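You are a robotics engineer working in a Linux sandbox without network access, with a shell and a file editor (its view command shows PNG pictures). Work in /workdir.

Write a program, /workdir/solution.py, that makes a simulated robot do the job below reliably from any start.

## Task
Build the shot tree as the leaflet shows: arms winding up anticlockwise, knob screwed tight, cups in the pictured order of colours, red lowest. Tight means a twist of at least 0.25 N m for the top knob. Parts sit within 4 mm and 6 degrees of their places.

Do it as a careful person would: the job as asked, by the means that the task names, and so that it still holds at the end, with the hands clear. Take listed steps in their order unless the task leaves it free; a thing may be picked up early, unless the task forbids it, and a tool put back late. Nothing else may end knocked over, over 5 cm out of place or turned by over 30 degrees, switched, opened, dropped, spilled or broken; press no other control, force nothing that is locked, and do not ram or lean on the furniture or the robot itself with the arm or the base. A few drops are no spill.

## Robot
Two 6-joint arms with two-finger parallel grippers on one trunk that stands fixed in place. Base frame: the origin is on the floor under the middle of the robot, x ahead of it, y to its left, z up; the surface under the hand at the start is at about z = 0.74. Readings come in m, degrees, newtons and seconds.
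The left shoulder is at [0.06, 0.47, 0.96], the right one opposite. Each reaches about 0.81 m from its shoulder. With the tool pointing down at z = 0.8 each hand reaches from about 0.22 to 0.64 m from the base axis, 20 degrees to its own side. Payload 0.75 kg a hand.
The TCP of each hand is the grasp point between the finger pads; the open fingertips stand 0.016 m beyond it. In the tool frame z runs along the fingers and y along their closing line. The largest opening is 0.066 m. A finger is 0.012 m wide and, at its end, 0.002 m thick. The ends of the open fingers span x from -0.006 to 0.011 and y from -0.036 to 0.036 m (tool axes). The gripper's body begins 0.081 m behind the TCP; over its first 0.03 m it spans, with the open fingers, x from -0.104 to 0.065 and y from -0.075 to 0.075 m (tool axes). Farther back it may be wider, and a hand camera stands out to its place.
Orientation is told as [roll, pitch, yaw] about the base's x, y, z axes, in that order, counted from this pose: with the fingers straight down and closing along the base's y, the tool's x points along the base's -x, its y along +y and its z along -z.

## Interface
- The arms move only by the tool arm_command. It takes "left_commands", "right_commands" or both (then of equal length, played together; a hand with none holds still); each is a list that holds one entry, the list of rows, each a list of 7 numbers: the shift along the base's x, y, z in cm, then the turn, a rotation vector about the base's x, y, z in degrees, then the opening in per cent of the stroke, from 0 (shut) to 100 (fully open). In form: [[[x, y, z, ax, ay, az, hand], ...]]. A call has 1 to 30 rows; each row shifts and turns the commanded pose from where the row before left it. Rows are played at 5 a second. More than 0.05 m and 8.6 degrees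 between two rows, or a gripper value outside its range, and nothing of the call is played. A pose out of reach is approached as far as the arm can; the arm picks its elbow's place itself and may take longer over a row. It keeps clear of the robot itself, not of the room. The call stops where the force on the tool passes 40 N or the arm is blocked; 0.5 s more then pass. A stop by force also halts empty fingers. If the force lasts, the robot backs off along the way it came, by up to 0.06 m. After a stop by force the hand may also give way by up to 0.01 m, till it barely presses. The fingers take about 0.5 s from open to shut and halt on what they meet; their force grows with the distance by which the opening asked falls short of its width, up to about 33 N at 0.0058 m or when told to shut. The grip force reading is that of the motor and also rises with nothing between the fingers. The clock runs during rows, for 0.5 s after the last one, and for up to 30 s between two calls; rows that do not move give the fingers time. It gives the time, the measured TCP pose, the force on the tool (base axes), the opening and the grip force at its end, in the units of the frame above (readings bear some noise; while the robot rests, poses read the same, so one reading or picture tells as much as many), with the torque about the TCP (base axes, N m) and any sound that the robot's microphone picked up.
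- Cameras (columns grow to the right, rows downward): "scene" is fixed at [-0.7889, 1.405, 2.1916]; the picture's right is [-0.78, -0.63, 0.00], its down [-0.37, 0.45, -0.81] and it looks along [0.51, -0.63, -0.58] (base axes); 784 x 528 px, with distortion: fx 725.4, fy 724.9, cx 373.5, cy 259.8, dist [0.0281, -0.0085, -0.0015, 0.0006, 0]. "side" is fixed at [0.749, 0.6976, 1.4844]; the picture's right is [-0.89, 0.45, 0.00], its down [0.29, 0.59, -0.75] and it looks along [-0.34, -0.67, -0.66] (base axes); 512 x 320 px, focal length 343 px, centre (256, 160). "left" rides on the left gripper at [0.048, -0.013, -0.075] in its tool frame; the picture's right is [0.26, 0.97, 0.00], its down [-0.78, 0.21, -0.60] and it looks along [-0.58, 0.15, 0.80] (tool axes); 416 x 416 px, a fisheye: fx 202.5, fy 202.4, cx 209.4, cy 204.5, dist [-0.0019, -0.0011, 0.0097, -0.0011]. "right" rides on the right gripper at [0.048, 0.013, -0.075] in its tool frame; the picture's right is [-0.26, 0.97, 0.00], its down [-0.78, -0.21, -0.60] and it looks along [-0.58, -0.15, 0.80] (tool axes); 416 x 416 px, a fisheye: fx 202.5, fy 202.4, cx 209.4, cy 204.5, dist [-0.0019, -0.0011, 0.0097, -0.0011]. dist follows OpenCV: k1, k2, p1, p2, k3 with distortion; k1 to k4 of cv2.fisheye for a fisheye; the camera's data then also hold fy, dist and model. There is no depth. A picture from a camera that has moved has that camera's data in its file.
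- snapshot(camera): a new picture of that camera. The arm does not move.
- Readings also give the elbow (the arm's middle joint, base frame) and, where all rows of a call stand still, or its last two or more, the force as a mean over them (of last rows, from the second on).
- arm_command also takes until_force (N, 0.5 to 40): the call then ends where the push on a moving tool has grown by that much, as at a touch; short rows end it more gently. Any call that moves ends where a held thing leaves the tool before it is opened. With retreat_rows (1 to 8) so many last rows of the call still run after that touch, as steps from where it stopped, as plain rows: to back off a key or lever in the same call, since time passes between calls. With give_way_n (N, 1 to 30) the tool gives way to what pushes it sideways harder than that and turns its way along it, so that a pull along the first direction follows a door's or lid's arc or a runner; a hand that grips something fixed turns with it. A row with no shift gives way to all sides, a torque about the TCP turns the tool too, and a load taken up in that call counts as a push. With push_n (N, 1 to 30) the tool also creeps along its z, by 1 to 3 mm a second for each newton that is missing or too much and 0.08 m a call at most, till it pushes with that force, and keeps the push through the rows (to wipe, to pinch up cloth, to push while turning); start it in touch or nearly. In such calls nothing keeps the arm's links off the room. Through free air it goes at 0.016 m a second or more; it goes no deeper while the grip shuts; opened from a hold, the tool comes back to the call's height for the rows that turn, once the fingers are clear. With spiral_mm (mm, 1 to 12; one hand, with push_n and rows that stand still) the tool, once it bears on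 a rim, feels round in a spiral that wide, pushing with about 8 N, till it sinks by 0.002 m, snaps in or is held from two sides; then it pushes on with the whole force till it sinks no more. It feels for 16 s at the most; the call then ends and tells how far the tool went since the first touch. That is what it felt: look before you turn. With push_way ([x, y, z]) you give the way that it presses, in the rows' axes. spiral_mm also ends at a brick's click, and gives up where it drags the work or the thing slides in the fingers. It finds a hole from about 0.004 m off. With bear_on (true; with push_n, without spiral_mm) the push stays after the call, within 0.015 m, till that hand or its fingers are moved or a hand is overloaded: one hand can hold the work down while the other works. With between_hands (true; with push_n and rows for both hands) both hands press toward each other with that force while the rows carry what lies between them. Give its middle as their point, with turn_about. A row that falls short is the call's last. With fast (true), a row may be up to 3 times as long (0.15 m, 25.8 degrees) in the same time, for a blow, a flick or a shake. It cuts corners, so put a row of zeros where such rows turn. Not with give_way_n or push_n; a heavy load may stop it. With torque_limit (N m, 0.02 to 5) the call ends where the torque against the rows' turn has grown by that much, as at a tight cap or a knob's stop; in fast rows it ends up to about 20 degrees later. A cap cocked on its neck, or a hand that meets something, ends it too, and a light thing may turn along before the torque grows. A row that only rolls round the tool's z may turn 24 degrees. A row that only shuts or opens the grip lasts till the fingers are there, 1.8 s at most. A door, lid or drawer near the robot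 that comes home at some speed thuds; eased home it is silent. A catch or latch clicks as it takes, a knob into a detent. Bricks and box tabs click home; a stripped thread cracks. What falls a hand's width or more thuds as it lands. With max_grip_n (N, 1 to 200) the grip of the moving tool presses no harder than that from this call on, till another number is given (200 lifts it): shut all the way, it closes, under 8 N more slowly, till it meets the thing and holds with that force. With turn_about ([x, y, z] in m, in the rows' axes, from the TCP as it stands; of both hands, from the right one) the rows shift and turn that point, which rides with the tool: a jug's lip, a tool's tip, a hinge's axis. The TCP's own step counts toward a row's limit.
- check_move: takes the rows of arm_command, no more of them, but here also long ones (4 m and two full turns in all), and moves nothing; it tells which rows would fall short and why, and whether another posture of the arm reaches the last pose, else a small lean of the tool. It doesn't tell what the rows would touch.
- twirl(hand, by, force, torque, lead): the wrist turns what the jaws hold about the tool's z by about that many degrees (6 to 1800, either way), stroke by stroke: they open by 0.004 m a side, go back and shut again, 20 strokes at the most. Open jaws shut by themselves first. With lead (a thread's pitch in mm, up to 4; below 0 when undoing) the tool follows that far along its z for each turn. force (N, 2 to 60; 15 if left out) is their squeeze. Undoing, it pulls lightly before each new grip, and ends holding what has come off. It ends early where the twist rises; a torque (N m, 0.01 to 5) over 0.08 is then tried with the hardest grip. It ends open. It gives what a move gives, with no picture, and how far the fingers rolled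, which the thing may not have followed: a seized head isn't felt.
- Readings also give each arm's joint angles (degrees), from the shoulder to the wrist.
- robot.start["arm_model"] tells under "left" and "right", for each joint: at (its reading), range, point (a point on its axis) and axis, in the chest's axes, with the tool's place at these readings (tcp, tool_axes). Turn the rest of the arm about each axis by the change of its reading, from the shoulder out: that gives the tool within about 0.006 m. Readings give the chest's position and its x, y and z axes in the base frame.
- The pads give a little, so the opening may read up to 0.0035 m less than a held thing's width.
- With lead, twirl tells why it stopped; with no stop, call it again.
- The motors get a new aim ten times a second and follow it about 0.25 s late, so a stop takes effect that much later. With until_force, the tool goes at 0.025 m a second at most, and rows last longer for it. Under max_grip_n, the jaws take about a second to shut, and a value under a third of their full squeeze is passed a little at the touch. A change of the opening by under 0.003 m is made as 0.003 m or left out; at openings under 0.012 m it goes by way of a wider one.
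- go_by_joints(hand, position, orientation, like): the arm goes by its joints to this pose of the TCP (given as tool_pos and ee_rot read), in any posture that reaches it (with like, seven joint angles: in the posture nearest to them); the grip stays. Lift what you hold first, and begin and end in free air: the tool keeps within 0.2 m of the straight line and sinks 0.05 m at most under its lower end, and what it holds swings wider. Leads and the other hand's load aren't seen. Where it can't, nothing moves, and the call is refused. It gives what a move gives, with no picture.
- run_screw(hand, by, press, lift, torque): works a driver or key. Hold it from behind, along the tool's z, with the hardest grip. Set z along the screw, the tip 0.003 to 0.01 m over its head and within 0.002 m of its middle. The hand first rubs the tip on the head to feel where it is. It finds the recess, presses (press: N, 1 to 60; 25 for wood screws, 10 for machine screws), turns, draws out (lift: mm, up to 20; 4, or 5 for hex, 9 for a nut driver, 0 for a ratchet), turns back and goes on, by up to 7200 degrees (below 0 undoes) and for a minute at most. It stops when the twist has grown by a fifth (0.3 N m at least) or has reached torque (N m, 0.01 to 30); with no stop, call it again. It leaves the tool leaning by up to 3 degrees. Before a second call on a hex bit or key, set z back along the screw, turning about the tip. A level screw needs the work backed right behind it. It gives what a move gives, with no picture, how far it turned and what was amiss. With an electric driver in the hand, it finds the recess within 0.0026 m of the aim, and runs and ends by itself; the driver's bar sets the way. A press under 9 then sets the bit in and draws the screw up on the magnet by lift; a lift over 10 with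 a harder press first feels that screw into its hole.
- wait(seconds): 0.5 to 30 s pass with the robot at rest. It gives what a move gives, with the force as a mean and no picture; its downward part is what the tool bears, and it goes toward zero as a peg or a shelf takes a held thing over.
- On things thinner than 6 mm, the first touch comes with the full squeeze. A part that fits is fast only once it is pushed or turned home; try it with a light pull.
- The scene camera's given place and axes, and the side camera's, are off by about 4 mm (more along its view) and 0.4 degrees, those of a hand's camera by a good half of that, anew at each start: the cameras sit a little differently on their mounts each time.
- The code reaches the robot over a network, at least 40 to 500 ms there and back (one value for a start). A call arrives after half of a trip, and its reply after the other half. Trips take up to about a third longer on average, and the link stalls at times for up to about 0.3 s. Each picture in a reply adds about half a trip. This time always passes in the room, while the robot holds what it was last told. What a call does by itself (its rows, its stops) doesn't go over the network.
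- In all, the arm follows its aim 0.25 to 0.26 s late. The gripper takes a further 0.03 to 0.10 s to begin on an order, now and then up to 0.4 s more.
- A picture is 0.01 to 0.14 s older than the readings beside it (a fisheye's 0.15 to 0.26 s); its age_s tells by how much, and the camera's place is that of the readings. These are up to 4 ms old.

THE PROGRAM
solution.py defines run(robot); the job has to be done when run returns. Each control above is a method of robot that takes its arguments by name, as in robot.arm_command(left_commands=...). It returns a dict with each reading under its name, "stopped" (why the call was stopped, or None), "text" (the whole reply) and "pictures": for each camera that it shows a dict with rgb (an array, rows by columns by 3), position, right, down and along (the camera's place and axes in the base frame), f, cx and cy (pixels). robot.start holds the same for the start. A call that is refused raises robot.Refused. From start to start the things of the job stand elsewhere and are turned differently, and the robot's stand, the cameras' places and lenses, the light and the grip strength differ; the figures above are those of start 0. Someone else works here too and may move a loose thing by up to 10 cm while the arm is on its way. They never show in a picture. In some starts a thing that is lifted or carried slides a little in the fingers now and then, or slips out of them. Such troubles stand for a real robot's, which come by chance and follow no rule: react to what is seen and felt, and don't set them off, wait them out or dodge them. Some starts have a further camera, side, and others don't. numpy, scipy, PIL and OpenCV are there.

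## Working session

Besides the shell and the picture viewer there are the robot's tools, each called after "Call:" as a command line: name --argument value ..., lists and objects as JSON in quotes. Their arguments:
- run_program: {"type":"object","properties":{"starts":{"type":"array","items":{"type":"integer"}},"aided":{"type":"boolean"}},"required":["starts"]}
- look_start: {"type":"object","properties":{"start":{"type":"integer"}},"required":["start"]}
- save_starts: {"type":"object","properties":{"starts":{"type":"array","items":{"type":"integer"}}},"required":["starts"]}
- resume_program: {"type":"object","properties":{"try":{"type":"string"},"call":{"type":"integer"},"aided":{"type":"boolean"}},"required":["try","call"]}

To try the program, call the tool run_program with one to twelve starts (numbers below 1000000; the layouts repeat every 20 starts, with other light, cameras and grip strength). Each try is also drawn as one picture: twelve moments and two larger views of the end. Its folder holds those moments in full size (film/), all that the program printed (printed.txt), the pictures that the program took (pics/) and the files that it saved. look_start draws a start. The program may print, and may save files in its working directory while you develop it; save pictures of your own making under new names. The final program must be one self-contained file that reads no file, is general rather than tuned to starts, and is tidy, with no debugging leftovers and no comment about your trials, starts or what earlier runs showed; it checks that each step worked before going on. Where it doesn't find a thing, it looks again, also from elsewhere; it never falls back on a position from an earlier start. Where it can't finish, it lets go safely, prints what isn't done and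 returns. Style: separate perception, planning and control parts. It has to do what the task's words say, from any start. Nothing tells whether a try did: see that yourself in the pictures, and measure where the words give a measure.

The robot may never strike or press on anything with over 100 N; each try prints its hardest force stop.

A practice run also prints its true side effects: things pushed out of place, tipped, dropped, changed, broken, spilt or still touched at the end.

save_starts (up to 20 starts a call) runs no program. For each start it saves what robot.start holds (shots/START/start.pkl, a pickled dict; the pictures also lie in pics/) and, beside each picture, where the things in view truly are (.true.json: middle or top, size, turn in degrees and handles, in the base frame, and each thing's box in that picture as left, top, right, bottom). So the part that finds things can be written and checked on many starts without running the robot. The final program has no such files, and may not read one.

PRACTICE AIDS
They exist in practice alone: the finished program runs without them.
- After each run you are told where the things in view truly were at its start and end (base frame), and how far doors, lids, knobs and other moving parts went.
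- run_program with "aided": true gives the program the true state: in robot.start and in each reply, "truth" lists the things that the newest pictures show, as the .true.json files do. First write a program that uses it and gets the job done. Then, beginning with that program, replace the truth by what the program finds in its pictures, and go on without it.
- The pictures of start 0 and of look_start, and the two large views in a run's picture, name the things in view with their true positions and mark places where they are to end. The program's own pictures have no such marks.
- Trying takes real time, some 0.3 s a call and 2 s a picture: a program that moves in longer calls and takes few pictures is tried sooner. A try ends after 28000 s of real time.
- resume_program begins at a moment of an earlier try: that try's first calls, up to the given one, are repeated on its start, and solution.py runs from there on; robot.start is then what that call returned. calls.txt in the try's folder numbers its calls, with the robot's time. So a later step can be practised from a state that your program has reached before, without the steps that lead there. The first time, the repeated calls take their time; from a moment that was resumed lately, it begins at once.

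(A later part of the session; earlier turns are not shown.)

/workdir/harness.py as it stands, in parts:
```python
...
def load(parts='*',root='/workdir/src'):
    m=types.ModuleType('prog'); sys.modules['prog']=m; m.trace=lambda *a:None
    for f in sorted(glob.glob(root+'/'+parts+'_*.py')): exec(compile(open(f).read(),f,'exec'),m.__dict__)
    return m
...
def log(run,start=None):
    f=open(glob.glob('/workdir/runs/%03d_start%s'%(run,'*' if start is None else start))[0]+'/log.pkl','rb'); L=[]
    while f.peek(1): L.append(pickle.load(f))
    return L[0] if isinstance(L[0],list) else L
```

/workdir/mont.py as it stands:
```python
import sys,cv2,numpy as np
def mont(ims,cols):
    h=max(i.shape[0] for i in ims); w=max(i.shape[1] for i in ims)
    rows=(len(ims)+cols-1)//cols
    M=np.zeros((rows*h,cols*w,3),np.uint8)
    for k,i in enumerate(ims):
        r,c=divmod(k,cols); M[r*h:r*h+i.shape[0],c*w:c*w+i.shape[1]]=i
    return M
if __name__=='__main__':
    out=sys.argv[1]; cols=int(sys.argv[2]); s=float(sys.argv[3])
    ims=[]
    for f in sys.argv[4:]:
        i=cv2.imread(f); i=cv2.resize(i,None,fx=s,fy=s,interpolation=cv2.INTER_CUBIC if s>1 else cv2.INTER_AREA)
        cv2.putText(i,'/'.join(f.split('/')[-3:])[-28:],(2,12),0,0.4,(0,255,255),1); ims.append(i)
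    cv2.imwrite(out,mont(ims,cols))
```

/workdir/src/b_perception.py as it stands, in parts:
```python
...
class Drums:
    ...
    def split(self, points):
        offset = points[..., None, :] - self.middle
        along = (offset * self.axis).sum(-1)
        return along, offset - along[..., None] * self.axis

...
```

```bash
cd /workdir && cat src/c_planning.py
```

```text
# ======================================================================================================
# Planning
# ======================================================================================================

LIFT, CUP_LIFT, KNOB_LIFT = 0.055, 0.035, 0.025  # straight ways up from the table, a dish and the stud
CLOSE_MARGIN, TRAVEL_MARGIN = 0.003, 0.025
SIDE_ROOM = 0.635  # how far to either side the arms go, unless parts lie farther out
EASY = 3.5  # the highest cost of a move that is made without looking for a way round
PARK = np.array([0, -30, 110, 0, 90, 0]) * DEG
# Postures of the right arm that see the whole table from above and tell all joint offsets apart.
SURVEY = DEG * np.array([
    (11, 43, 36, 54, 102, 143), (2, 36, 52, 57, 116, 25), (-15, -18, 129, 60, 74, -3), (15, 7, 81, 12, 93, -145),
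    (72, 40, 45, -48, 76, -162), (51, -13, 129, -92, 33, -117), (58, 32, 54, -36, 92, -65),
    (56, 36, 49, -54, 117, -27)])

Grasp = np.dtype([("tool", float, (4, 4)), ("width", float), ("cost", float)])  # tool in the part's frame
# Poses of which a part is to reach one, the straight way down to it, and the turns that it is given there.
Goal = namedtuple("Goal", "poses lift turns", defaults=(LIFT, (0,)))
Move = namedtuple("Move", "cost side grasp pose")
NO_MOVE = Move(np.inf, None, None, None)


def mirrored(side, q):
    """A posture of the right arm, for either arm."""
    return q * (1 if side == "right" else np.array([-1, 1, 1, -1, 1, -1]))


def grasps_at(point, width, azimuths, tilts, best_tilt, cost_below=None, cost_on_top=None):
    """Grasps round a point, angles in degrees, with the camera below and on top if given a cost for it."""
    cameras = [(on_top, cost) for on_top, cost in enumerate((cost_below, cost_on_top)) if cost is not None]
    return np.array([(pinching(np.array(point), leaning(azimuth * DEG, tilt * DEG, on_top)), width,
                      cost + ((tilt - best_tilt) / 25) ** 2)
                     for azimuth in azimuths for tilt in tilts for on_top, cost in cameras], Grasp)


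def opening_for(width):
    return np.minimum(width + 0.017, STROKE)


ALL_ROUND = range(0, 360, 15)
RING_FLATS = (0, 45, -45, 135, -135, 180)
ROUND_DISH = [azimuth for azimuth in ALL_ROUND if abs(wrap(azimuth, 180)) <= 60]
THREADING_GRASPS = grasps_at((0, 0, 0.011), 2 * RING_FLAT, RING_FLATS, range(10, 45, 4), 28, cost_on_top=0)
TILTS = (5, 15, 25, 33, 40, 47, 54, 60)
GRASPS = {
    "arm": np.r_[grasps_at((0, 0, 0.011), 2 * RING_FLAT, RING_FLATS, TILTS, 20, 0, 0.3),
                 grasps_at((0, 0, 0.0165), 2 * RING_FLAT, (90, -90), TILTS, 20, 1.2, 1.5),
                 grasps_at((ARM_LENGTH, 0, 0.0095), 2 * DISH_RADIUS, ROUND_DISH, TILTS, 20, 0.7, 1)],
    "cup": grasps_at((0, 0, 0.038), 0.043, ALL_ROUND, range(0, 61, 10), 25, 0, 1.5),
    "knob": grasps_at((0, 0, 0.009), 2 * KNOB_RADIUS, ALL_ROUND, TILTS, 15, 0, 1.5)}
SCREWING_GRASPS = grasps_at((0, 0, 0.009), 2 * KNOB_RADIUS, ALL_ROUND, range(8, 41, 4), 15, 0)
STRAIGHTENING_GRASPS = grasps_at((ARM_LENGTH, 0, 0.008), 2 * DISH_RADIUS,
                                 [a for a in ROUND_DISH if abs(wrap(a, 180)) <= 45], TILTS, 20, 0, 0.5)


def all_round(T):
    """The pose turned about its own upright axis in even steps."""
    return T @ pose(rot(2, np.array(ALL_ROUND) * DEG))


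def clockwise(angle):
    return 0, -angle / 2, -angle


def strain(q):
    """A cost for postures near the joints' limits or near a singular one."""
    room = np.minimum(q - JOINT_MIN, JOINT_MAX - q) / DEG
    return (ramp(room, np.array([8, 8, 20, 15, 20, 8]), 0) ** 2).sum(-1) * 1.5


class Extent:
    """The part of the table that the parts were found on. The leaflet leans back somewhere beyond it."""

    def __init__(self):
        self.y = np.linspace(-0.7, 0.7, 71)
        self.far, self.near = np.full(len(self.y), 0.62), 0.3
        self.right, self.left = -0.4, 0.4

    def include(self, body):
        balls = balls_of(body.shape)
        x, y, _ = moved(body.local, balls[:, :3]).T
        aside = np.maximum(np.abs(self.y[:, None] - y) - 0.1, 0)
        self.far = np.maximum(self.far, (x + balls[:, 3] + 0.035 - aside).max(1))
        self.near = min(self.near, (x - balls[:, 3]).min())
        self.right, self.left = min(self.right, (y - balls[:, 3]).min()), max(self.left, (y + balls[:, 3]).max())

    def inside(self, points):
        """How far points lie inside the part of the table that is fit for putting things down."""
        x, y = points[..., 0], points[..., 1]
        return np.minimum.reduce([x - self.near, 0.63 - x, y - self.right, self.left - y])

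    def off_walls(self, y):
        """Distance to walls that may stand close beside the arms or the outermost parts."""
        return np.minimum(y - min(self.right - 0.08, -SIDE_ROOM), max(self.left + 0.08, SIDE_ROOM) - y)


class Room:
    """What one robot arm has to keep clear of, as the map has it now."""

    def __init__(self, planner, side, drums):
        self.world, self.extent, self.shunned = planner.world, planner.extent, planner.shunned[side]
        self.side, self.drums = side, drums

    def gaps(self, q, opening, load=None):
        """Least gaps to all else and to the table for postures q[n, 6]; load: balls in the tool's frame."""
        elbow, wrist, as_read = forward(self.side, q)
        hand = hand_balls(opening)
        balls = hand if load is None else np.vstack([hand, load])
        points = np.concatenate([moved(self.world.tool(self.side, q), balls[:, :3]),
                                 np.stack([elbow, (elbow + wrist) / 2], 1)], 1)
        radii = np.r_[balls[:, 3], 0.04, 0.04]
        x, y, z = np.moveaxis(points, 2, 0)
        leaflet = np.interp(y, self.extent.y, self.extent.far) + 0.5 * z - x
        parked_arm = np.maximum(0.36 + SIDES[self.side] * y, x - 0.42)
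        gaps = np.minimum.reduce([self.drums.distance(points), leaflet, parked_arm, self.extent.off_walls(y)]) - radii
        trunk = (moved(as_read, balls[:, :3])[..., ::2] - TRUNK_EDGE).max(2) - balls[:, 3]
        return np.minimum(gaps.min(1), trunk.min(1)), (z - radii).min(1)

    def clearance(self, q, opening, load=None):
        return np.minimum(*self.gaps(q, opening, load))

    def rate(self, tools, opening, lift=LIFT):
        """Costs of coming straight down to tool poses[n]; infinite where the hand cannot."""
        q = self.world.readings(self.side, raised(tools, np.linspace(0, lift, 4)[:, None]))
        good = within_limits(q).all(0) & (np.abs(np.diff(q, axis=0)).max((0, 2)) < 20 * DEG)
        gap = np.where(good, np.inf, 0)
        for level in q:
            left = np.flatnonzero(gap > CLOSE_MARGIN)
            for some in np.array_split(left, len(left) // 300 + 1):
                to_things, to_table = self.gaps(level[some], opening)
                gap[some] = np.minimum.reduce([gap[some], to_things, np.where(to_table > 0.002, np.inf, 0)])
        costs = strain(q).max(0) + 3 * ramp(gap, 0.016, CLOSE_MARGIN) ** 2
        for T in self.shunned:
            near = np.linalg.norm(tools[:, :3, 3] - T[:3, 3], axis=1) < 0.09
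            costs += 1.5 * near * ((tools[:, :3, :3] * T[:3, :3]).sum((1, 2)) > 1 + 2 * np.cos(20 * DEG))
        return np.where(gap > CLOSE_MARGIN, costs, np.inf)

    def rate_grasps(self, grasps, goal):
        """Costs [grasp, pose] of holding a part at each of a goal's poses."""
        costs = np.zeros((len(grasps), len(goal.poses)))
        for width, turn in itertools.product(np.unique(grasps["width"]), goal.turns):
            alike = grasps["width"] == width
            tools = (goal.poses @ flat_pose(0, 0, turn) @ grasps["tool"][alike, None]).reshape(-1, 4, 4)
            _, distinct, back = np.unique(tools.round(4).reshape(-1, 16) + 0.0, True, True, axis=0)
            rated = self.rate(tools[distinct], opening_for(width), goal.lift)
            costs[alike] = np.maximum(costs[alike], rated[back].reshape(-1, len(goal.poses)))
        return costs

    def route(self, start, goal, opening, load=None):
        """Waypoints of a free way in joint space: a roadmap whose edges are checked only when wanted."""
        ends = np.array([start, goal])
        tools = self.world.tool(self.side, ends)
        over = self.world.readings(self.side, raised(tools, np.array([0.04, 0.09, 0.16, 0.25])[:, None]))
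        back = self.world.readings(self.side, tools @ raised(np.eye(4), -np.array([0.06, 0.14])[:, None]))
        aside = self.world.readings(self.side, pose(p=circle(0.06, 0.01, corners=8)) @ tools[0])
        near = np.vstack([*over, *back, aside])
        random = np.random.default_rng(0)
        scattered = start + random.uniform(0, 1, (120, 1)) * (goal - start)
        scattered += random.normal((0, -15, 0, 0, 0, 0), (10, 15, 15, 15, 15, 15), (120, 6)) * DEG
        nodes = np.vstack([near, scattered, mirrored(self.side, np.vstack([SURVEY, PARK]))])
        nodes = nodes[within_limits(nodes)]
        end_gaps = np.minimum(self.clearance(ends, opening, load), TRAVEL_MARGIN) - 0.002

        def free(q):
            to_ends = np.linalg.norm(self.world.tool(self.side, q)[:, None, :3, 3] - tools[:, :3, 3], axis=2)
            return self.clearance(q, opening, load) > np.minimum((end_gaps + 0.15 * to_ends).min(1), TRAVEL_MARGIN)

        nodes = np.vstack([ends, nodes[free(nodes)]])
        steps = np.abs(nodes[:, None] - nodes) * (1, 1, 0.8, 0.5, 0.5, 0.35)
        lengths, checked = np.linalg.norm(steps, axis=2) + 0.15, set()
        for _ in range(400):
            distances, previous = dijkstra(lengths, indices=1, return_predecessors=True)
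            if np.isinf(distances[0]):
                break
            path = [0]
            while path[-1] != 1:
                path.append(previous[path[-1]])
            for i, j in sorted(set(zip(path, path[1:])) - checked):
                if not free(np.linspace(nodes[i], nodes[j], int(steps[i, j].sum() / (1.2 * DEG)) + 3)).all():
                    lengths[i, j] = lengths[j, i] = np.inf
                    break
                checked.add((i, j))
            else:
                return nodes[path[1:]]
        raise Trouble("no free way for the " + self.side + " arm")


class Planner:
    """Chooses hands, grasps, places to put things down and places to look from."""

    def __init__(self, world):
        self.world, self.extent = world, Extent()
        self.shunned = {side: [] for side in SIDES}  # tool poses at which something went wrong

    def room(self, side, without=(), extra=()):
        return Room(self, side, Drums([*self.world.placed(without), *extra]))

    def finished_tree(self):
        """The shapes and poses that the tree will be made of."""
        T = self.world.bodies[0].local
        return [(TREE, T)] + [(shape, T @ seat(level) @ offset)
                              for level in range(8) for shape, offset in ((ARM, np.eye(4)), (CUP, IN_DISH))]

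    def access(self, body, without=(), extra=()):
        """The easiest way to take hold of a part, were some others gone and some extra shapes there."""
        grasps, T, best = GRASPS[body.shape.name], self.world.pose(body), NO_MOVE
        for side in SIDES:
            costs = grasps["cost"] + self.room(side, [body, *without], extra).rate_grasps(grasps, Goal(T[None]))[:, 0]
            if costs.min() < best.cost:
                best = Move(costs.min(), side, grasps[costs.argmin()], T)
        return best

    def shut_in(self, body):
        """Whether the finished tree would leave the hands no easy way to a part."""
        return self.access(body, self.world.bodies, self.finished_tree()).cost > EASY

    def blockers(self, body):
        """The loose parts that keep the hands from a part."""
        loose = [other for other in self.world.loose() if other is not body]
        cost, side, grasp, T = self.access(body, loose)
        if side is None or self.access(body).cost < cost + EASY:
            return []
        return [other for other in loose if Room(self, side, Drums([(other.shape, other.local)])).rate_grasps(
            grasp[None], Goal(T[None]))[0, 0] > cost + 0.5]

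    def holds(self, body, side, grasps, goal=None):
        """The grasps that work at a goal, or where the part is, with that cost added, and the best pose of each."""
        goal = goal or Goal(self.world.pose(body)[None])
        costs = self.room(side, [body]).rate_grasps(grasps, goal)
        good = np.isfinite(costs.min(1))
        usable = grasps[good]
        usable["cost"] += costs.min(1)[good]
        return usable, goal.poses[costs.argmin(1)[good]]

    def direct(self, body, grasps, goal, fetch=True):
        """The best way for one hand to hold a part at a goal, and to fetch it from where it is."""
        best = NO_MOVE
        for side in SIDES:
            usable, poses = self.holds(body, side, self.holds(body, side, grasps)[0] if fetch else grasps, goal)
            if len(usable) and usable["cost"].min() < best.cost:
                k = usable["cost"].argmin()
                best = Move(usable["cost"][k], side, usable[k], poses[k])
        return best

    def stroke(self, knob):
        """The best arc for a hand to turn the knob through at a time, and the hold for it."""
        T = self.world.pose(knob)
        holds = {arc: self.direct(knob, SCREWING_GRASPS, Goal(T[None], KNOB_LIFT, clockwise(arc)), False)
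                 for arc in np.array([40, 60, 80, 100]) * DEG}
        return min(holds.items(), key=lambda item: item[1].cost + 250 * DEG / item[0])

    def free_spots(self, body, rest=np.eye(4)):
        """Poses on the table, grouped by place, at which a part stands clear of all else and of the tree's reach."""
        balls, drums = balls_of(body.shape), self.world.drums([body])
        post = self.world.bodies[0].local[:2, 3]
        centred = flat_pose(*-moved(rest, body.shape.centre[None])[0, :2]) @ rest
        for x, y in itertools.product(np.arange(0.28, 0.6, 0.035), np.arange(-0.49, 0.5, 0.035)):
            poses = all_round(flat_pose(x, y)) @ centred
            points = moved(poses, balls[:, :3])
            gaps = np.minimum.reduce([drums.distance(points) - 0.02, self.extent.inside(points),
                                      np.linalg.norm(points[..., :2] - post, axis=2) - CROWN - 0.012])
            good = (gaps - balls[:, 3]).min(1) > 0
            if good.any():
                yield poses[good]

    def relay(self, body, grasps, goal):
        """The best first leg of taking a part to a goal by way of a stop on the table, or else of two stops."""
        all_grasps = GRASPS[body.shape.name]
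        first = {side: self.holds(body, side, all_grasps)[0] for side in SIDES}
        second = {side: self.holds(body, side, grasps, goal)[0] for side in SIDES}
        leg = self.stopover(body, first, second)
        if leg.side is None:
            leg = self.stopover(body, first, {side: all_grasps for side in SIDES if len(second[side])})
            leg = leg._replace(cost=leg.cost + EASY)
        return leg

    def stopover(self, body, first, second):
        """The best move with one of the first grasps to a spot at which one of the second can take the part."""
        first, second = ({side: g[np.argsort(g["cost"])[:most]] for side, g in legs.items() if len(g)}
                         for legs, most in ((first, 30), (second, 100)))
        if not first or not second:
            return NO_MOVE
        rooms = {side: self.room(side, [body], self.finished_tree()) for side in SIDES}
        shoulders = np.array([SHOULDER[min(legs, key=lambda s: legs[s]["cost"][0])] for legs in (first, second)])
        spots = sorted(self.free_spots(body), key=lambda poses: (np.linalg.norm(
            moved(poses[0], body.shape.centre[None]) - shoulders, axis=1) ** 4).sum())
        best, workable = NO_MOVE, 0
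        for poses in spots:
            onward = np.min([(rooms[side].rate_grasps(g, Goal(poses)) + g["cost"][:, None]).min(0)
                             for side, g in second.items()], 0)
            poses, onward = poses[np.isfinite(onward)], onward[np.isfinite(onward)]
            for side, g in first.items() if len(poses) else ():
                costs = rooms[side].rate_grasps(g, Goal(poses)) + g["cost"][:, None] + onward
                k, n = np.unravel_index(costs.argmin(), costs.shape)
                workable += np.isfinite(costs[k, n])
                if costs[k, n] < best.cost:
                    best = Move(costs[k, n], side, g[k], poses[n])
            if workable >= 8:
                break
        return best

    def way_down(self, body, side, grasp):
        """The nearest free spot at which a hand can put down what it holds, or None."""
        here = self.world.pose(body)[:3, 3]
        for rest in resting_poses(body.shape)[:2]:
            for poses in sorted(self.free_spots(body, rest), key=lambda p: np.linalg.norm(p[0, :3, 3] - here)):
                usable, best = self.holds(body, side, grasp[None], Goal(poses))
                if len(usable) and usable["cost"][0] < grasp["cost"] + 2:
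                    return best[0]
        return None

    def tree_turn(self, tree, cups):
        """Which facet of the post to give the lowest arm so that the cups are easiest to set."""
        def cost(T):
            placed, total = [(TREE, T)] + [(ARM, T @ seat(level)) for level in range(8)], 0
            for level, cup in enumerate(cups):
                goal = T @ seat(level) @ IN_DISH
                nearer = "left" if cup.local[1, 3] > 0 else "right"
                grasps = GRASPS["cup"][::2]
                costs = {side: Room(self, side, Drums(placed)).rate_grasps(grasps, Goal(goal[None]))[:, 0]
                         for side in SIDES}
                total += min((costs[side] + grasps["cost"]).min(initial=20) + (side != nearer) for side in SIDES)
                placed.append((CUP, goal))
            return total

        return min(np.arange(8) * FACET, key=lambda turn: cost(tree.local @ flat_pose(0, 0, turn)))

    def viewpoints(self, side, point, distance, steepness):
        """Free postures from which the camera sees a point about so, with their azimuths, the easiest first."""
        azimuth, tilt, steeper, farther = np.array(list(itertools.product(
            np.array(ALL_ROUND) * DEG, np.array([0, 15, 30]) * DEG, np.array([0, -10, 10]) * DEG, (0, 0.15, 0.3)))).T
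        R = leaning(azimuth, tilt + 45 * DEG - steepness - steeper, False)
        eyes = point - distance * (1 + farther[:, None]) * (rot(2, azimuth) @ rot(1, steepness + steeper))[..., 0]
        q = self.world.readings(side, pose(R, eyes - R @ self.world.mounts[side][:3, 3]))
        good = np.flatnonzero(within_limits(q))
        good = good[self.room(side).clearance(q[good], STROKE) > TRAVEL_MARGIN]
        good = good[np.argsort((strain(q) + 0.5 * tilt + 2 * np.abs(steeper) + 3 * farther)[good])]
        return q[good], azimuth[good]
```

```bash
cd /workdir && sed -n 280,395p src/b_perception.py
```

```text
        rise, run = end - start + 1e-9, off_end - off_start
        first, last = np.sort(np.clip([(-self.half - start) / rise, (self.half - start) / rise], 0, 1), 0)
        nearest = np.clip(-(off_start * run).sum(-1) / ((run * run).sum(-1) + 1e-12), first, last)
        entering, passing, leaving = (np.linalg.norm(off_start + t[..., None] * run, axis=-1)
                                      for t in (first, nearest, last))
        through_bore = np.maximum(entering, leaving) < self.bore - margin
        return ((last > first) & (passing < self.radius + margin) & ~through_bore).any(1)

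    def distance(self, points, limit=0.08):
        """From each point to the nearest drum, up to a limit; below zero inside one."""
        flat = points.reshape(-1, 3)
        result = np.full(len(flat), limit)
        bounds = np.hypot(self.half, self.radius) + limit
        squared = (flat ** 2).sum(1)[:, None] + (self.middle ** 2).sum(1) - flat @ (2 * self.middle.T)
        point, drum = np.nonzero(squared < bounds ** 2)
        along = ((flat[point] - self.middle[drum]) * self.axis[drum]).sum(1)
        out = np.sqrt(np.maximum(squared[point, drum] - along ** 2, 0)) - self.radius[drum]
        above = np.abs(along) - self.half[drum]
        gap = np.hypot(np.maximum(out, 0), np.maximum(above, 0)) + np.minimum(np.maximum(out, above), 0)
        np.minimum.at(result, point, gap)
        return result.reshape(points.shape[:-1])


class Map:
    """A Kalman filter over the calibration of both robot arms and the poses of all parts."""

    def __init__(self, mounts):
        self.mounts = mounts
        self.calibration = {side: np.zeros((5, 6)) for side in SIDES}
        self.posture = {side: np.zeros(6) for side in SIDES}
        self.bodies = []
        self.doubt = np.zeros((60 + 6 * MOST_BODIES,) * 2)
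        for side, (term, doubt) in itertools.product(SIDES, enumerate(CALIBRATION_DOUBT)):
            self.doubt[self.slot(side, term), self.slot(side, term)] = doubt

    @staticmethod
    def slot(side, term):
        first = 15 * (SIDES[side] + 1) + 6 * term
        return slice(first, first + 6)

    def true_joints(self, side, q):
        terms = self.calibration[side]
        return q + terms[OFFSETS] + terms[FLEX] * gravity_levers(side, q)

    def tool(self, side, q=None):
        """True pose of the tool at joint readings q, by default at the present ones."""
        terms = self.calibration[side]
        nominal = forward(side, self.true_joints(side, self.posture[side] if q is None else q))[2]
        return from_twist(terms[STAND]) @ nominal @ from_twist(terms[SLACK])

    def camera(self, side, q=None):
        return self.tool(side, q) @ self.mounts[side] @ from_twist(self.calibration[side][MOUNT])

    def readings(self, side, T):
        """Joint readings at which the tool truly has the poses T."""
        terms = self.calibration[side]
        q = inverse(side, invert(from_twist(terms[STAND])) @ T @ invert(from_twist(terms[SLACK]))) - terms[OFFSETS]
        return q - terms[FLEX] * gravity_levers(side, q)

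    def pose(self, body):
        if body.holder is None:
            return body.local
        return (self.tool(body.holder) if body.holder in SIDES else self.pose(body.holder)) @ body.local

    def placed(self, without=()):
        return [(body.shape, self.pose(body)) for body in self.bodies if body not in without]

    def drums(self, without=()):
        return Drums(self.placed(without))

    def loose(self):
        """The parts that lie on the table."""
        return [body for body in self.bodies if body.holder is None and body.shape is not TREE]

    def add(self, shape, colour):
        self.bodies.append(Body(shape, colour, len(self.bodies)))
        return self.bodies[-1]

    def put(self, body, local, doubt, holder=None):
        """Starts a part's estimate afresh."""
        body.holder, body.local, body.lost = holder, local, False
        self.doubt[body.slot] = self.doubt[:, body.slot] = 0
        self.loosen(body, doubt)

    def loosen(self, body, doubt):
        self.doubt[body.slot, body.slot] += doubt

    def move(self, side, q):
        """The arm has come to new joint readings: what is known of its slack fades with the way gone."""
        way = np.abs(q - self.posture[side]).max()
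        kept, slot = np.exp(-way / (70 * DEG)) * (0.98 if way > 0.05 * DEG else 1), self.slot(side, SLACK)
        self.posture[side] = q
        self.calibration[side][SLACK] *= kept
        self.doubt[slot] *= kept
        self.doubt[:, slot] *= kept
        self.doubt[slot, slot] += (1 - kept ** 2) * CALIBRATION_DOUBT[SLACK]

    def tool_change(self, side):
        """How the tool's pose, as a twist in the base frame, depends on the filter's state."""
        J, q = np.zeros((6, len(self.doubt))), self.posture[side]
        tools = forward(side, self.true_joints(side, q) + 1e-6 * np.eye(7, 6))[2]
        D = tools[:6] @ invert(tools[6])
        by_joint = np.c_[D[:, :3, 3], D[:, 2, 1], D[:, 0, 2], D[:, 1, 0]].T / 1e-6
        J[:, self.slot(side, OFFSETS)], J[:, self.slot(side, FLEX)] = by_joint, by_joint * gravity_levers(side, q)
        J[:, self.slot(side, STAND)], J[:, self.slot(side, SLACK)] = np.eye(6), adjoint(tools[6])
        return J

    def body_change(self, body):
        if body.holder is None:
            J = np.zeros((6, len(self.doubt)))
        else:
            J = self.tool_change(body.holder) if body.holder in SIDES else self.body_change(body.holder)
        J[:, body.slot] += adjoint(self.pose(body))
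        return J

    def correct(self, J, fit, noise):
```

```bash
cd /workdir && cat src/a_geometry.py; cat ov.py; cat harness.py | head -60
```

```text
"""Builds the shot tree: eight arms up the post, the knob screwed tight, eight cups on the dishes.

Perception calibrates both robot arms against the things on the table and keeps a map of these things.
Planning picks grasps, places to hand things over and free paths on that map.
Control turns joint paths into rows for the robot. The job strings the steps together and checks each.
Lengths are in metres, angles in radians, poses 4 x 4 matrices; z = 0 is the table top.
"""
import itertools
from collections import Counter, namedtuple
from functools import partial

import cv2
import numpy as np
from scipy.optimize import least_squares
from scipy.sparse.csgraph import dijkstra
from scipy.spatial import ConvexHull
from scipy.spatial.transform import Rotation

MM = 1e-3
DEG = np.pi / 180
TURN = 2 * np.pi
UP = np.array([0.0, 0.0, 1.0])
SIDES = {"right": -1, "left": 1}
COLOUR_ORDER = ["red", "orange", "yellow", "green", "teal", "blue", "purple", "pink"]


class Trouble(Exception):
    """A step did not work."""


# ======================================================================================================
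# Geometry
# ======================================================================================================

def rot(axis, angle):
    """Rotation matrices about a coordinate axis (0, 1 or 2) for one angle or an array of them."""
    angle = np.asarray(angle, float)
    i, j = (axis + 1) % 3, (axis + 2) % 3
    R = np.zeros(angle.shape + (3, 3))
    R[..., axis, axis] = 1
    R[..., i, i] = R[..., j, j] = np.cos(angle)
    R[..., j, i] = np.sin(angle)
    R[..., i, j] = -np.sin(angle)
    return R


def pose(R=np.eye(3), p=(0, 0, 0)):
    R, p = np.asarray(R, float), np.asarray(p, float)
    T = np.zeros(np.broadcast_shapes(R.shape[:-2], p.shape[:-1]) + (4, 4))
    T[..., :3, :3], T[..., :3, 3], T[..., 3, 3] = R, p, 1
    return T


def flat_pose(x, y, yaw=0.0, z=0.0):
    return pose(rot(2, yaw), (x, y, z))


def raised(T, height):
    """The pose moved up by a height, or by each of an array of heights."""
    return pose(p=np.multiply.outer(height, UP)) @ T


def invert(T):
    return np.linalg.inv(T)


def moved(T, points):
    return points @ np.swapaxes(T[..., :3, :3], -1, -2) + T[..., None, :3, 3]


def from_twist(x):
    return pose(cv2.Rodrigues(np.array(x[3:], float))[0], x[:3])


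def to_twist(T):
    return np.r_[T[:3, 3], Rotation.from_matrix(T[:3, :3]).as_rotvec()]


def adjoint(T):
    """Carries a small twist from the frame T into the frame that T is given in."""
    A = np.zeros((6, 6))
    A[:3, :3] = A[3:, 3:] = T[:3, :3]
    A[:3, 3:] = np.cross(T[:3, 3], T[:3, :3].T).T
    return A


def unit(v):
    return v / (np.linalg.norm(v, axis=-1, keepdims=True) + 1e-12)


def wrap(angle, period=TURN):
    return (angle + period / 2) % period - period / 2


def yaw_of(T):
    return np.arctan2(T[1, 0], T[0, 0])


def tilt_of(T):
    return np.arccos(np.clip(T[2, 2], -1, 1))


def between(A, B, shares):
    """Poses on the straight way from A to B."""
    turn = Rotation.from_matrix(B[:3, :3] @ A[:3, :3].T).as_rotvec()
    return pose(Rotation.from_rotvec(np.outer(shares, turn)).as_matrix() @ A[:3, :3],
                A[:3, 3] + np.outer(shares, B[:3, 3] - A[:3, 3]))


def apart(A, B):
    """Distance and angle between two poses."""
    twist = to_twist(invert(A) @ B)
    return np.linalg.norm(twist[:3]), np.linalg.norm(twist[3:])


def eased(rows):
    """Shares of a way, one a row, that start and end slowly."""
    t = np.arange(1, rows + 1) / rows
    return t - np.sin(TURN * t) / (3 * np.pi)


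def spread(shift, turn):
    """Covariance of a twist; shift in mm and turn in degrees, each one number or three."""
    return np.diag(np.r_[np.ones(3) * shift * MM, np.ones(3) * turn * DEG] ** 2)


# ======================================================================================================
# The robot's build
# ======================================================================================================

TABLE_HEIGHT = 0.74
SHOULDER = {side: np.array([0.06, 0.47 * sign, 0.96 - TABLE_HEIGHT]) for side, sign in SIDES.items()}
UPPER_ARM, ELBOW_KINK = np.hypot(0.3, 0.05955), np.arctan2(0.05955, 0.3)
FOREARM, WRIST_TO_TCP = 0.3, 0.1997
JOINT_MIN = np.array([-110, -95, 25, -150, 12, -171]) * DEG
JOINT_MAX = np.array([110, 68, 168, 150, 122, 171]) * DEG
FINGERS_DOWN = np.diag([-1.0, 1.0, -1.0])
FLANGE_TO_TOOL = rot(1, np.pi / 2)
TRUNK_EDGE = np.array([0.182, 0.135])  # x and z of the upper front edge that the robot keeps its hands off
STROKE = 0.066
PINCH = np.array([0.004, 0.0, 0.012])  # where the fingertips touch a thing, in the tool frame


def forward(side, q):
    """Elbow, wrist and tool pose for joint angles q[..., 6]."""
    swing = rot(2, q[..., 0])
    elbow = SHOULDER[side] + UPPER_ARM * (swing @ rot(1, q[..., 1] + ELBOW_KINK))[..., 2]
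    forearm = swing @ rot(1, q[..., 1] + q[..., 2] - np.pi / 2)
    wrist = elbow + FOREARM * forearm[..., 0]
    flange = forearm @ rot(0, q[..., 3]) @ rot(1, q[..., 4]) @ rot(0, q[..., 5])
    return elbow, wrist, pose(flange @ FLANGE_TO_TOOL, wrist + WRIST_TO_TCP * flange[..., 0])


def inverse(side, T):
    """Joint angles for tool poses T[..., 4, 4]; a pose out of reach gives a straight elbow."""
    wrist = T[..., :3, 3] - WRIST_TO_TCP * T[..., :3, 2] - SHOULDER[side]
    out, height = np.hypot(wrist[..., 0], wrist[..., 1]), wrist[..., 2]
    span = np.hypot(out, height)
    bend = np.arccos(np.clip((UPPER_ARM ** 2 + span ** 2 - FOREARM ** 2) / (2 * UPPER_ARM * span), -1, 1))
    lean = np.arctan2(out, height) - bend
    dip = np.arctan2(UPPER_ARM * np.cos(lean) - height, out - UPPER_ARM * np.sin(lean))
    swing = np.arctan2(wrist[..., 1], wrist[..., 0])
    M = np.swapaxes(rot(2, swing) @ rot(1, dip), -1, -2) @ T[..., :3, :3] @ FLANGE_TO_TOOL.T
    return np.stack([swing, lean - ELBOW_KINK, dip + np.pi / 2 - lean + ELBOW_KINK,
                     np.arctan2(M[..., 1, 0], -M[..., 2, 0]), np.arccos(np.clip(M[..., 0, 0], -1, 1)),
                     np.arctan2(M[..., 0, 1], M[..., 0, 2])], -1)


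def within_limits(q):
    return ((q >= JOINT_MIN) & (q <= JOINT_MAX)).all(-1)


def gravity_levers(side, q):
    """How strongly the arm's weight loads each joint, as lever lengths."""
    elbow, wrist, tool = forward(side, q)
    out = rot(2, q[..., 0])[..., 0]
    forearm = unit(wrist - elbow)
    hand = 0.05 * tool[..., :3, 2]
    at_elbow = wrist - elbow + hand
    at_shoulder = at_elbow + 1.5 * (elbow - SHOULDER[side])
    pitch_axis = unit(np.cross(forearm, hand))
    zero = np.zeros(q.shape[:-1])
    return np.stack([zero, (at_shoulder * out).sum(-1), (at_elbow * out).sum(-1),
                     -np.cross(forearm, hand)[..., 2], -np.cross(pitch_axis, hand)[..., 2], zero], -1)


def leaning(azimuth, tilt, camera_on_top):
    """Tool orientation whose fingers lean by tilt toward an azimuth and close along a level line."""
    return rot(2, azimuth) @ rot(1, -np.asarray(tilt)) @ FINGERS_DOWN @ rot(2, np.pi * np.asarray(camera_on_top))


def pinching(point, R):
    """Tool pose with orientation R that has its fingertips at a point."""
    return pose(R, point - R @ PINCH)


# Balls (x, y, z, radius; mm) that cover a finger, with y counted outward from its pad, and the rest of a hand.
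FINGER_BALLS = MM * np.array([
    (4, 2, 11, 5), (3, 4, -1, 8), (2, 7, -16, 11), (-7, 10, -33, 11), (11, 10, -33, 11),
    (-11, 16, -54, 15), (15, 16, -54, 15), (0, 20, -72, 18)])
BODY_BALLS = MM * np.array(
    [(x, y, -97, 19) for x in (-12, 12) for y in (-60, -30, 0, 30, 60)]
    + [(0, y, -127, 28) for y in (-45, 0, 45)] + [(0, 0, -160, 38), (0, 0, -200, 40)]
    + [(-88, -8, -113, 26), (-88, 8, -113, 26), (-50, 0, -112, 20), (47, -12, -90, 19), (47, 12, -90, 19)])
# Convex pieces of a finger (mm) as the hand's own camera sees it.
FINGER_OUTLINE = [MM * np.array(piece) for piece in (
    [(x, y, 16) for x in (-2, 9.5) for y in (0, 2)] + [(x, y, -46) for x in (-21, 24) for y in (2.5, 24)],
    [(x, y, z) for x, z in ((-25, -46), (26, -44), (29, -55), (26, -72), (-25, -72)) for y in (5, 30)])]


def hand_balls(opening):
    finger = FINGER_BALLS + (0, opening / 2, 0, 0)
    return np.vstack([finger, finger * (1, -1, 1, 1), BODY_BALLS])


# ======================================================================================================
# The parts' shapes
# ======================================================================================================

BASE_RADIUS, BASE_HEIGHT, FIRST_SEAT = 0.078, 0.012, 0.0335
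POST_FLAT, POST_SHOULDER, POST_TOP, STUD_TOP = 0.012, 0.1945, 0.2005, 0.214
RING_FLAT, BORE_FLAT, RING_HEIGHT = 0.018, 0.01235, 0.021
ARM_LENGTH, DISH_RADIUS, DISH_HEIGHT, DISH_FLOOR = 0.098, 0.023, 0.014, 0.004
CUP_FOOT, CUP_RIM, CUP_HEIGHT = 0.017, 0.0225, 0.056
KNOB_RADIUS, KNURL_HEIGHT, KNOB_HEIGHT, THREAD_PITCH = 0.018, 0.013, 0.0365, 0.00125
FACET, CROWN = np.pi / 4, ARM_LENGTH + DISH_RADIUS

# layers: groups of convex pieces, later groups in front; hole: the two mouths of a bore;
# creases: sharp edges (both ends and both faces' normals);
# drums: upright cylinders (x, bottom, top, radius, bore) that fill the part.
Shape = namedtuple("Shape", "name layers hole creases drums centre")


def circle(radius, z, x=0.0, corners=32, phase=0.0):
    a = (np.arange(corners) + phase) * TURN / corners
    return np.c_[x + radius * np.cos(a), radius * np.sin(a), np.full(corners, z)]


def octagon(flat, z):
    return circle(flat / np.cos(FACET / 2), z, corners=8, phase=0.5)


def lathe(*profile, x=0.0, corners=32):
    return np.vstack([circle(radius, z, x, corners) for radius, z in profile])


def creases_of(piece):
    hull = ConvexHull(piece)
    normals = hull.equations[:, :3]
    return np.array([(*piece[np.delete(hull.simplices[face], k)], normals[face], normals[other])
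                     for face, others in enumerate(hull.neighbors) for k, other in enumerate(others)
                     if face < other and normals[face] @ normals[other] < 0.95])


RING = np.vstack([octagon(RING_FLAT, 0), octagon(RING_FLAT, RING_HEIGHT)])
BORE = (octagon(BORE_FLAT, 0), octagon(BORE_FLAT, RING_HEIGHT))
POST = np.vstack([octagon(POST_FLAT, FIRST_SEAT), octagon(POST_FLAT, POST_SHOULDER), octagon(0.009, POST_TOP)])
NO_CREASES = np.zeros((0, 4, 3))
ARM = Shape(
    "arm",
    [[RING, np.array(list(itertools.product((RING_FLAT, ARM_LENGTH - 0.022), (-0.005, 0.005), (0, 0.008)))),
      lathe((DISH_RADIUS, 0), (DISH_RADIUS, DISH_HEIGHT), x=ARM_LENGTH)]],
    BORE,
    np.array([c for c in creases_of(RING) if c[:2, 2].min() > 0]
             + [(a, b, UP, unit(-(a + b) * (1, 1, 0))) for a, b in zip(BORE[1], np.roll(BORE[1], 1, 0))]),
    np.array([(0, 0, RING_HEIGHT, 0.019, 0.0128), (ARM_LENGTH, 0, DISH_HEIGHT, DISH_RADIUS, 0)]
             + [(x, 0, 0.008, 0.006, 0) for x in (0.025, 0.036, 0.047, 0.058, 0.069)]),
    np.array([0.05, 0, 0.008]))
CUP = Shape(
    "cup", [[lathe((CUP_FOOT, 0), (CUP_RIM, CUP_HEIGHT))]], (), NO_CREASES,
    np.array([(0, 0, 0.02, 0.019, 0), (0, 0.02, 0.04, 0.021, 0), (0, 0.04, CUP_HEIGHT, CUP_RIM, 0)]),
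    np.array([0, 0, 0.03]))
KNOB = Shape(
    "knob",
    [[lathe((KNOB_RADIUS, 0), (KNOB_RADIUS, KNURL_HEIGHT)),
      lathe((0.0073, KNURL_HEIGHT), (0.0122, 0.0287), (0.00785, KNOB_HEIGHT))]], (), NO_CREASES,
    np.array([(0, 0, KNURL_HEIGHT, KNOB_RADIUS, 0), (0, KNURL_HEIGHT, KNOB_HEIGHT, 0.0122, 0)]),
    np.array([0, 0, 0.013]))
TREE = Shape(
    "tree",
    [[lathe((BASE_RADIUS, 0), (BASE_RADIUS, BASE_HEIGHT), corners=64)],
     [POST, lathe((0.004, POST_TOP), (0.004, STUD_TOP), corners=16)]], (),
    np.array([c for c in creases_of(POST) if c[:2, 2].max() > FIRST_SEAT]),
    np.array([(0, 0, BASE_HEIGHT, BASE_RADIUS, 0), (0, 0, FIRST_SEAT, 0.019, 0), (0, 0, POST_TOP, 0.0125, 0),
              (0, 0, STUD_TOP, 0.004, 0)]),
    np.array([0, 0, 0.006]))
IN_DISH = flat_pose(ARM_LENGTH, 0, 0, DISH_FLOOR)


def seat(level):
    """Pose of the arm on that level (0 is the lowest) in the frame of the base."""
    return flat_pose(0, 0, level * FACET, FIRST_SEAT + level * RING_HEIGHT)


def balls_of(shape):
    """Balls (x, y, z, radius) that roughly cover a part."""
    x, bottom, top, radius, _ = shape.drums.T
    half = np.minimum(radius, (top - bottom) / 2 + 0.002)
    balls = []
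    for k in range(len(x)):
        inner = radius[k] - half[k]
        centres = circle(inner, (bottom[k] + top[k]) / 2, x[k], 6 if inner > 0.002 else 1)
        balls.append(np.c_[centres, np.full(len(centres), half[k])])
    return np.vstack(balls)


import sys,cv2,glob
from mont import mont
d=glob.glob('runs/%03d_start%s'%(int(sys.argv[1]),sys.argv[2]))[0]; s=float(sys.argv[4]); ims=[]; crop=eval(sys.argv[6]) if len(sys.argv)>6 else None
for c in eval(sys.argv[3]):
    im=cv2.imread(d+'/ov/%04d.jpg'%c)
    if im is None: continue
    if crop: im=im[2*crop[1]:2*crop[3],2*crop[0]:2*crop[2]]
    im=cv2.resize(im,None,fx=s,fy=s,interpolation=cv2.INTER_AREA if s<1 else cv2.INTER_CUBIC); cv2.putText(im,'c%d'%c,(2,14),0,0.5,(0,255,255)); ims.append(im)
cv2.imwrite('v/a.png',mont(ims,int(sys.argv[5])))
import pickle,sys,glob,time,traceback,types,cv2,numpy as np
np.set_printoptions(precision=2,suppress=True,linewidth=200)
def load(parts='*',root='/workdir/src'):
    m=types.ModuleType('prog'); sys.modules['prog']=m; m.trace=lambda *a:None
    for f in sorted(glob.glob(root+'/'+parts+'_*.py')): exec(compile(open(f).read(),f,'exec'),m.__dict__)
    return m
def slim(r):
    r=dict(r); r.pop('arm_model',None)
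    r['pictures']={c:dict(p,rgb=cv2.imencode('.png',p['rgb'])[1]) for c,p in (r.get('pictures') or {}).items()}
    return r
def fat(r):
    r=dict(r); r['pictures']={c:dict(p,rgb=cv2.imdecode(p['rgb'],1)) for c,p in r['pictures'].items()}
    return r
class Recorder:
    def __init__(s,robot):
        s.robot=robot; s.start=robot.start; s.Refused=robot.Refused; s.log=[]; s.file=open('log.pkl','wb'); s.keep('start',{},robot.start)
    def keep(s,name,k,r): s.log.append(0); pickle.dump((name,k,slim(r)),s.file); s.file.flush(); s.time=r.get('time_s',getattr(s,'__dict__').get('time'))
    def __getattr__(s,name):
        def call(**k):
            r=getattr(s.robot,name)(**k); s.keep(name,k,r); return r
        return call
def main(robot,f):
    rec=Recorder(robot); out=sys.stdout; sys.stdout=open('out.txt','w',buffering=1); t=time.time(); c=time.process_time()
    try: f(rec)
    except Exception: traceback.print_exc(file=sys.stdout); print(traceback.format_exc()[-600:],file=out)
    finally:
        sys.stdout.close(); sys.stdout=out; print(''.join(l for l in open('out.txt') if l.startswith(('Setback','Stopping','Not done','The shot','While')))[-900:],end='')
        print('calls',len(rec.log),'real',round(time.time()-t),'cpu',round(time.process_time()-c))
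def log(run,start=None):
    f=open(glob.glob('/workdir/runs/%03d_start%s'%(run,'*' if start is None else start))[0]+'/log.pkl','rb'); L=[]
    while f.peek(1): L.append(pickle.load(f))
    return L[0] if isinstance(L[0],list) else L
```

```bash
cd /workdir && cat devlog.py dev_main.py build.py; grep -n "c22[0-9]\|c23[0-9]\|c24[0-5]" runs/030_start303/out.txt | cut -c1-260 | head -80
```

```text
import numpy as np,pickle,cv2,os
def attach(P,job,rec=None,draw=True):
    D=P.DEG; fits=[]; W=job.world; os.makedirs('ov',exist_ok=True)
    def n(): return len(rec.log)-1 if rec else 0
    def trace(kind,*a):
        if kind=='force': a[0].force=a[1]
        elif kind=='fit':
            v,b,e,share,f=a; T=P.invert(v.camera)@W.pose(b)@P.from_twist(f.twist); fits.append((b,share,f,v.project(P.moved(T,e.points)),v))
        elif kind=='look':
            v=a[0]; F=[f for f in fits if f[4] is v]; fits.clear()
            print('   look c%d'%n(),' '.join('%s%s:%.2f/%.2f/%d'%(b.name[:3],'*' if b.holder in P.SIDES else '',s,f.quality,f.surprise) for b,s,f,_,_ in F if b.holder in P.SIDES or b.shape is P.TREE or f.quality<0.6 or f.surprise>15),'n',len(F),*['LOST '+b.name for b in W.bodies if b.lost])
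            if draw:
                im=cv2.resize(np.clip(v.tone[:,:,::-1]*185,0,255).astype(np.uint8),None,fx=2,fy=2,interpolation=cv2.INTER_CUBIC)
                for b,s,f,px,_ in F:
                    for p in px: cv2.circle(im,(int(round(p[0]*2+.5)),int(round(p[1]*2+.5))),1,(0,255,0) if b.seen else (0,0,255),-1)
                cv2.imwrite('ov/%04d.jpg'%n(),im,[1,88])
        elif kind=='travel': print('   travel c%d'%n(),a[0][0],a[1]/D)
        elif kind=='path':
            T=W.tool(a[0]); L=job.hands.limbs[a[0]]; print('   path c%d'%n(),a[0][0],'at',T[:3,3]*1000,'err',(T[:3,3]-a[1][:3,3])*1000,P.to_twist(P.pose(T[:3,:3]@a[1][:3,:3].T))[3:]/D,'F',L.force,'T',L.torque,'w %.1f'%(L.width*1000))
        elif kind=='align': print('   align',a[0]/[1e-3,1e-3,D])
        elif kind=='found': a[1]<0.45 and print('weak',a[0],a[1])
        elif kind=='yaw': print('yaw',((a[0]-a[0].min())[::2]*1000).round().astype(int))
        elif kind=='step':
            o=[]
            for x in a:
                if getattr(x,'dtype',None)==P.Grasp: T=x['tool']; x='tilt %d %s az %d%s cost %.1f'%(round(np.arccos(-T[2,2])/D),'top' if T[2,0]>0 else 'below',round(np.arctan2(T[1,2],T[0,2])/D),' dish' if T[0,3]>0.05 else '',x['cost'])
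                o.append(round(float(x),4) if isinstance(x,float) else x)
            print('c%d'%n(),*o)
        else: print('  ',kind,*a)
    P.trace=trace
import os; os.environ['OMP_NUM_THREADS']=os.environ['OPENBLAS_NUM_THREADS']='1'
import sys; sys.path.insert(0,'/workdir')
import harness, devlog, cv2
cv2.setNumThreads(1)
P=harness.load()
def job(robot):
    P.trace=lambda kind,*a:kind=='job' and devlog.attach(P,a[0],robot)
    P.run(robot)
def run(robot): harness.main(robot,job)
"concatenates src into one file without the trace calls, and lists unused names"
import ast,glob,re,sys
src=''.join(open(f).read() for f in sorted(glob.glob('/workdir/src/?_*.py')))
drop=set()
for n in ast.walk(ast.parse(src)):
    if isinstance(n,ast.Expr) and isinstance(n.value,ast.Call) and getattr(n.value.func,'id',None)=='trace': drop|=set(range(n.lineno,n.end_lineno+1))
out=''.join(l for i,l in enumerate(src.splitlines(True),1) if i not in drop).rstrip()+'\n'
tree=ast.parse(out); open('/workdir/final.py','w').write(out)
words=re.findall(r'[A-Za-z_]\w*',re.sub(r'""".*?"""|#[^\n]*','',out,flags=re.S))
print('once only:',sorted({n for x in ast.walk(tree) for n in ([x.id] if isinstance(x,ast.Name) and isinstance(x.ctx,ast.Store) else [x.name] if isinstance(x,(ast.FunctionDef,ast.ClassDef)) else [x.attr] if isinstance(x,ast.Attribute) and isinstance(x.ctx,ast.Store) else [a.asname or a.name for a in x.names] if isinstance(x,(ast.Import,ast.ImportFrom)) else []) if words.count(n)==1}))
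for f in ast.walk(tree):
    if isinstance(f,ast.FunctionDef):
        st={x.id for x in ast.walk(f) if isinstance(x,ast.Name) and isinstance(x.ctx,ast.Store)}|{a.arg for a in f.args.args}; ld={x.id for x in ast.walk(f) if isinstance(x,ast.Name) and isinstance(x.ctx,ast.Load)}
        if st-ld-{'_','self'}: print('unused in',f.name,st-ld-{'_','self'})
import builtins,symtable
g={};exec(compile(out,'final','exec'),g)
def walk(t):
    for s in t.get_symbols():
        if s.is_global() and s.is_referenced() and s.get_name() not in g and not hasattr(builtins,s.get_name()): print('undefined',s.get_name(),t.get_name())
    for c in t.get_children(): walk(c)
walk(symtable.symtable(out,'final','exec'))
print('lines',out.count('\n'),'long:',[i for i,l in enumerate(out.splitlines(),1) if len(l)>120])
256:   look c220  n 2
257:   path c221 l at [627.51 174.12  20.9 ] err [-1.28 -1.21  1.55] [-0.09 -0.05 -0.29] F [ 2.6 -2.3  0.1] T [0.07 0.07 0.04] w 52.2
258:   look c222  n 2
260:   path c223 l at [628.99 176.52  20.09] err [0.19 1.17 0.75] [-0.01 -0.27  0.23] F [ 3.5 -1.3 -0.2] T [0.01 0.06 0.04] w 52.2
261:   look c224  n 2
264:   path c226 l at [628.11 176.43  71.11] err [-0.99  0.08 -4.16] [0.06 0.49 0.28] F [ 0.7  0.1 -1.3] T [-0.03  0.12  0.04] w 35.2
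265:c226 thread 5
266:   look c227 arm*:0.85/0.73/0 n 2
267:   travel c230 l [ 1.46  1.79 -1.06  1.28  0.3  -0.34]
268:   look c231 tre:0.24/1.00/4 arm*:0.85/0.74/0 n 13
269:   path c232 l at [483.34  15.02 234.95] err [15.61 11.26 10.59] [-0.41 -1.73  1.37] F [14.4  2.9  5.5] T [ 0.19 -0.01  0.02] w 35.2
270:   look c233 tre:0.19/0.85/0 arm*:0.85/0.75/1 n 12
272:   path c234 l at [474.99   9.76 231.86] err [7.45 6.08 7.72] [-0.19 -0.71  0.92] F [6.9 5.3 0.2] T [ 0.17 -0.11  0.05] w 35.2
273:   look c235 arm:0.21/0.40/5 arm:0.38/0.95/25 arm:0.59/0.68/18 tre:0.22/0.97/9 arm*:0.81/0.73/0 n 12
275:   path c236 l at [471.48   5.19 232.03] err [4.22 1.71 7.83] [-0.56 -0.66  0.51] F [10.3  4.2  4.3] T [0.13 0.06 0.02] w 35.2
276:   look c237 arm:0.24/0.22/0 arm:0.36/0.44/11 arm:0.45/0.11/0 tre:0.29/0.63/7 arm*:0.84/0.73/0 n 12
278:   path c238 l at [469.51   5.15 227.6 ] err [2.35 1.63 3.38] [-0.37 -0.15  0.44] F [8.7 4.4 2.2] T [ 0.07 -0.09  0.12] w 35.2
279:   look c239 arm:0.25/0.08/0 arm:0.36/0.17/0 arm:0.42/0.13/0 tre:0.28/0.74/16 arm*:0.84/0.73/0 n 11
281:   path c240 l at [468.58   5.27 227.99] err [1.47 1.82 3.79] [-0.15 -0.28  0.16] F [7.6 6.1 3.5] T [ 0.03 -0.07  0.1 ] w 35.2
282:   look c241 arm:0.25/0.17/0 arm:0.36/0.15/0 arm:0.41/0.15/0 tre:0.28/0.72/11 arm*:0.84/0.75/0 n 11
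284:   path c242 l at [469.56   1.39 227.27] err [ 2.46 -2.01 18.07] [-1.77 -1.05  0.02] F [ 5.7 11.  13.3] T [-0.11  0.02  0.  ] w 35.3
285:   look c243 arm:0.32/0.53/11 arm:0.35/0.15/1 arm:0.42/0.17/1 tre:0.30/0.47/1 arm*:0.84/0.73/7 n 11
286:c243 threaded? 0 [  3.73   0.53 207.17  -0.97  -1.62  -0.33]
287:   path c244 l at [463.58  -0.61 232.44] err [-6.24 -2.22 -5.04] [ 0.76  0.28 -0.71] F [ 1.5  8.5 -2.6] T [ 0.06 -0.11  0.1 ] w 35.3
288:   path c245 l at [468.17   2.01 228.25] err [ 1.29 -1.15  4.13] [-0.71 -0.1   0.27] F [10.9  3.3  7.4] T [0.12 0.11 0.01] w 35.3
```

```bash
cd /workdir && cat > x1.py <<'E'
import harness,numpy as np
P=harness.load()
L=harness.log(30,303)
for c in range(225,236):
    n,k,r=L[c]
    rows=k.get('left_commands',[[]])[0]
    print(c,n,len(rows),'t',r['time_s'],'pos',r['left_tool_pos'],'rot',r['left_ee_rot'],'F',r['left_ft_force'],'q',r['left_joint angles'],r.get('stopped'))
    if n=='arm_command': print('    ',[l for l in r['text'].split('\n') if ':' not in l[:30] or 'short' in l or 'clear' in l][:5])
print(L[230][2]['text'])
print(np.array(L[230][1]['left_commands'][0]))
E
python3 x1.py; python3 ov.py 30 303 "[227,231,233,235]" 0.6 2; ls runs/030_start303/ runs/030_start303/film
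```

```text
225 arm_command 2 t 421.1 pos [0.6245, 0.1593, 0.7664] rot [0.2, 33.0, 167.1] F [3.3, -2.5, -1.3] q [31.9, 55.1, 0.0, 64.7, -20.3, 30.2, -146.2] None
     ["left joints allow a turn about the tool's z of: [30.0, -320.0]"]
226 arm_command 7 t 423.1 pos [0.6242, 0.1602, 0.8173] rot [0.1, 32.6, 167.4] F [0.7, 0.1, -1.3] q [31.9, 49.7, 0.0, 64.5, -17.6, 35.9, -149.2] None
     ["left joints allow a turn about the tool's z of: [20.0, -320.0]"]
runs/030_start303/:
calls.txt
film
film.png
log.pkl
out.txt
ov
pics
printed.txt
solution.py

runs/030_start303/film:
00_0s.png
01_27s.png
02_60s.png
03_85s.png
04_131s.png
05_172s.png
06_217s.png
07_278s.png
08_350s.png
09_414s.png
10_511s.png
11_605s.pngTraceback (most recent call last):
  File "/workdir/x1.py", line 7, in <module>
    print(c,n,len(rows),'t',r['time_s'],'pos',r['left_tool_pos'],'rot',r['left_ee_rot'],'F',r['left_ft_force'],'q',r['left_joint angles'],r.get('stopped'))
                            ~^^^^^^^^^^
KeyError: 'time_s'
```

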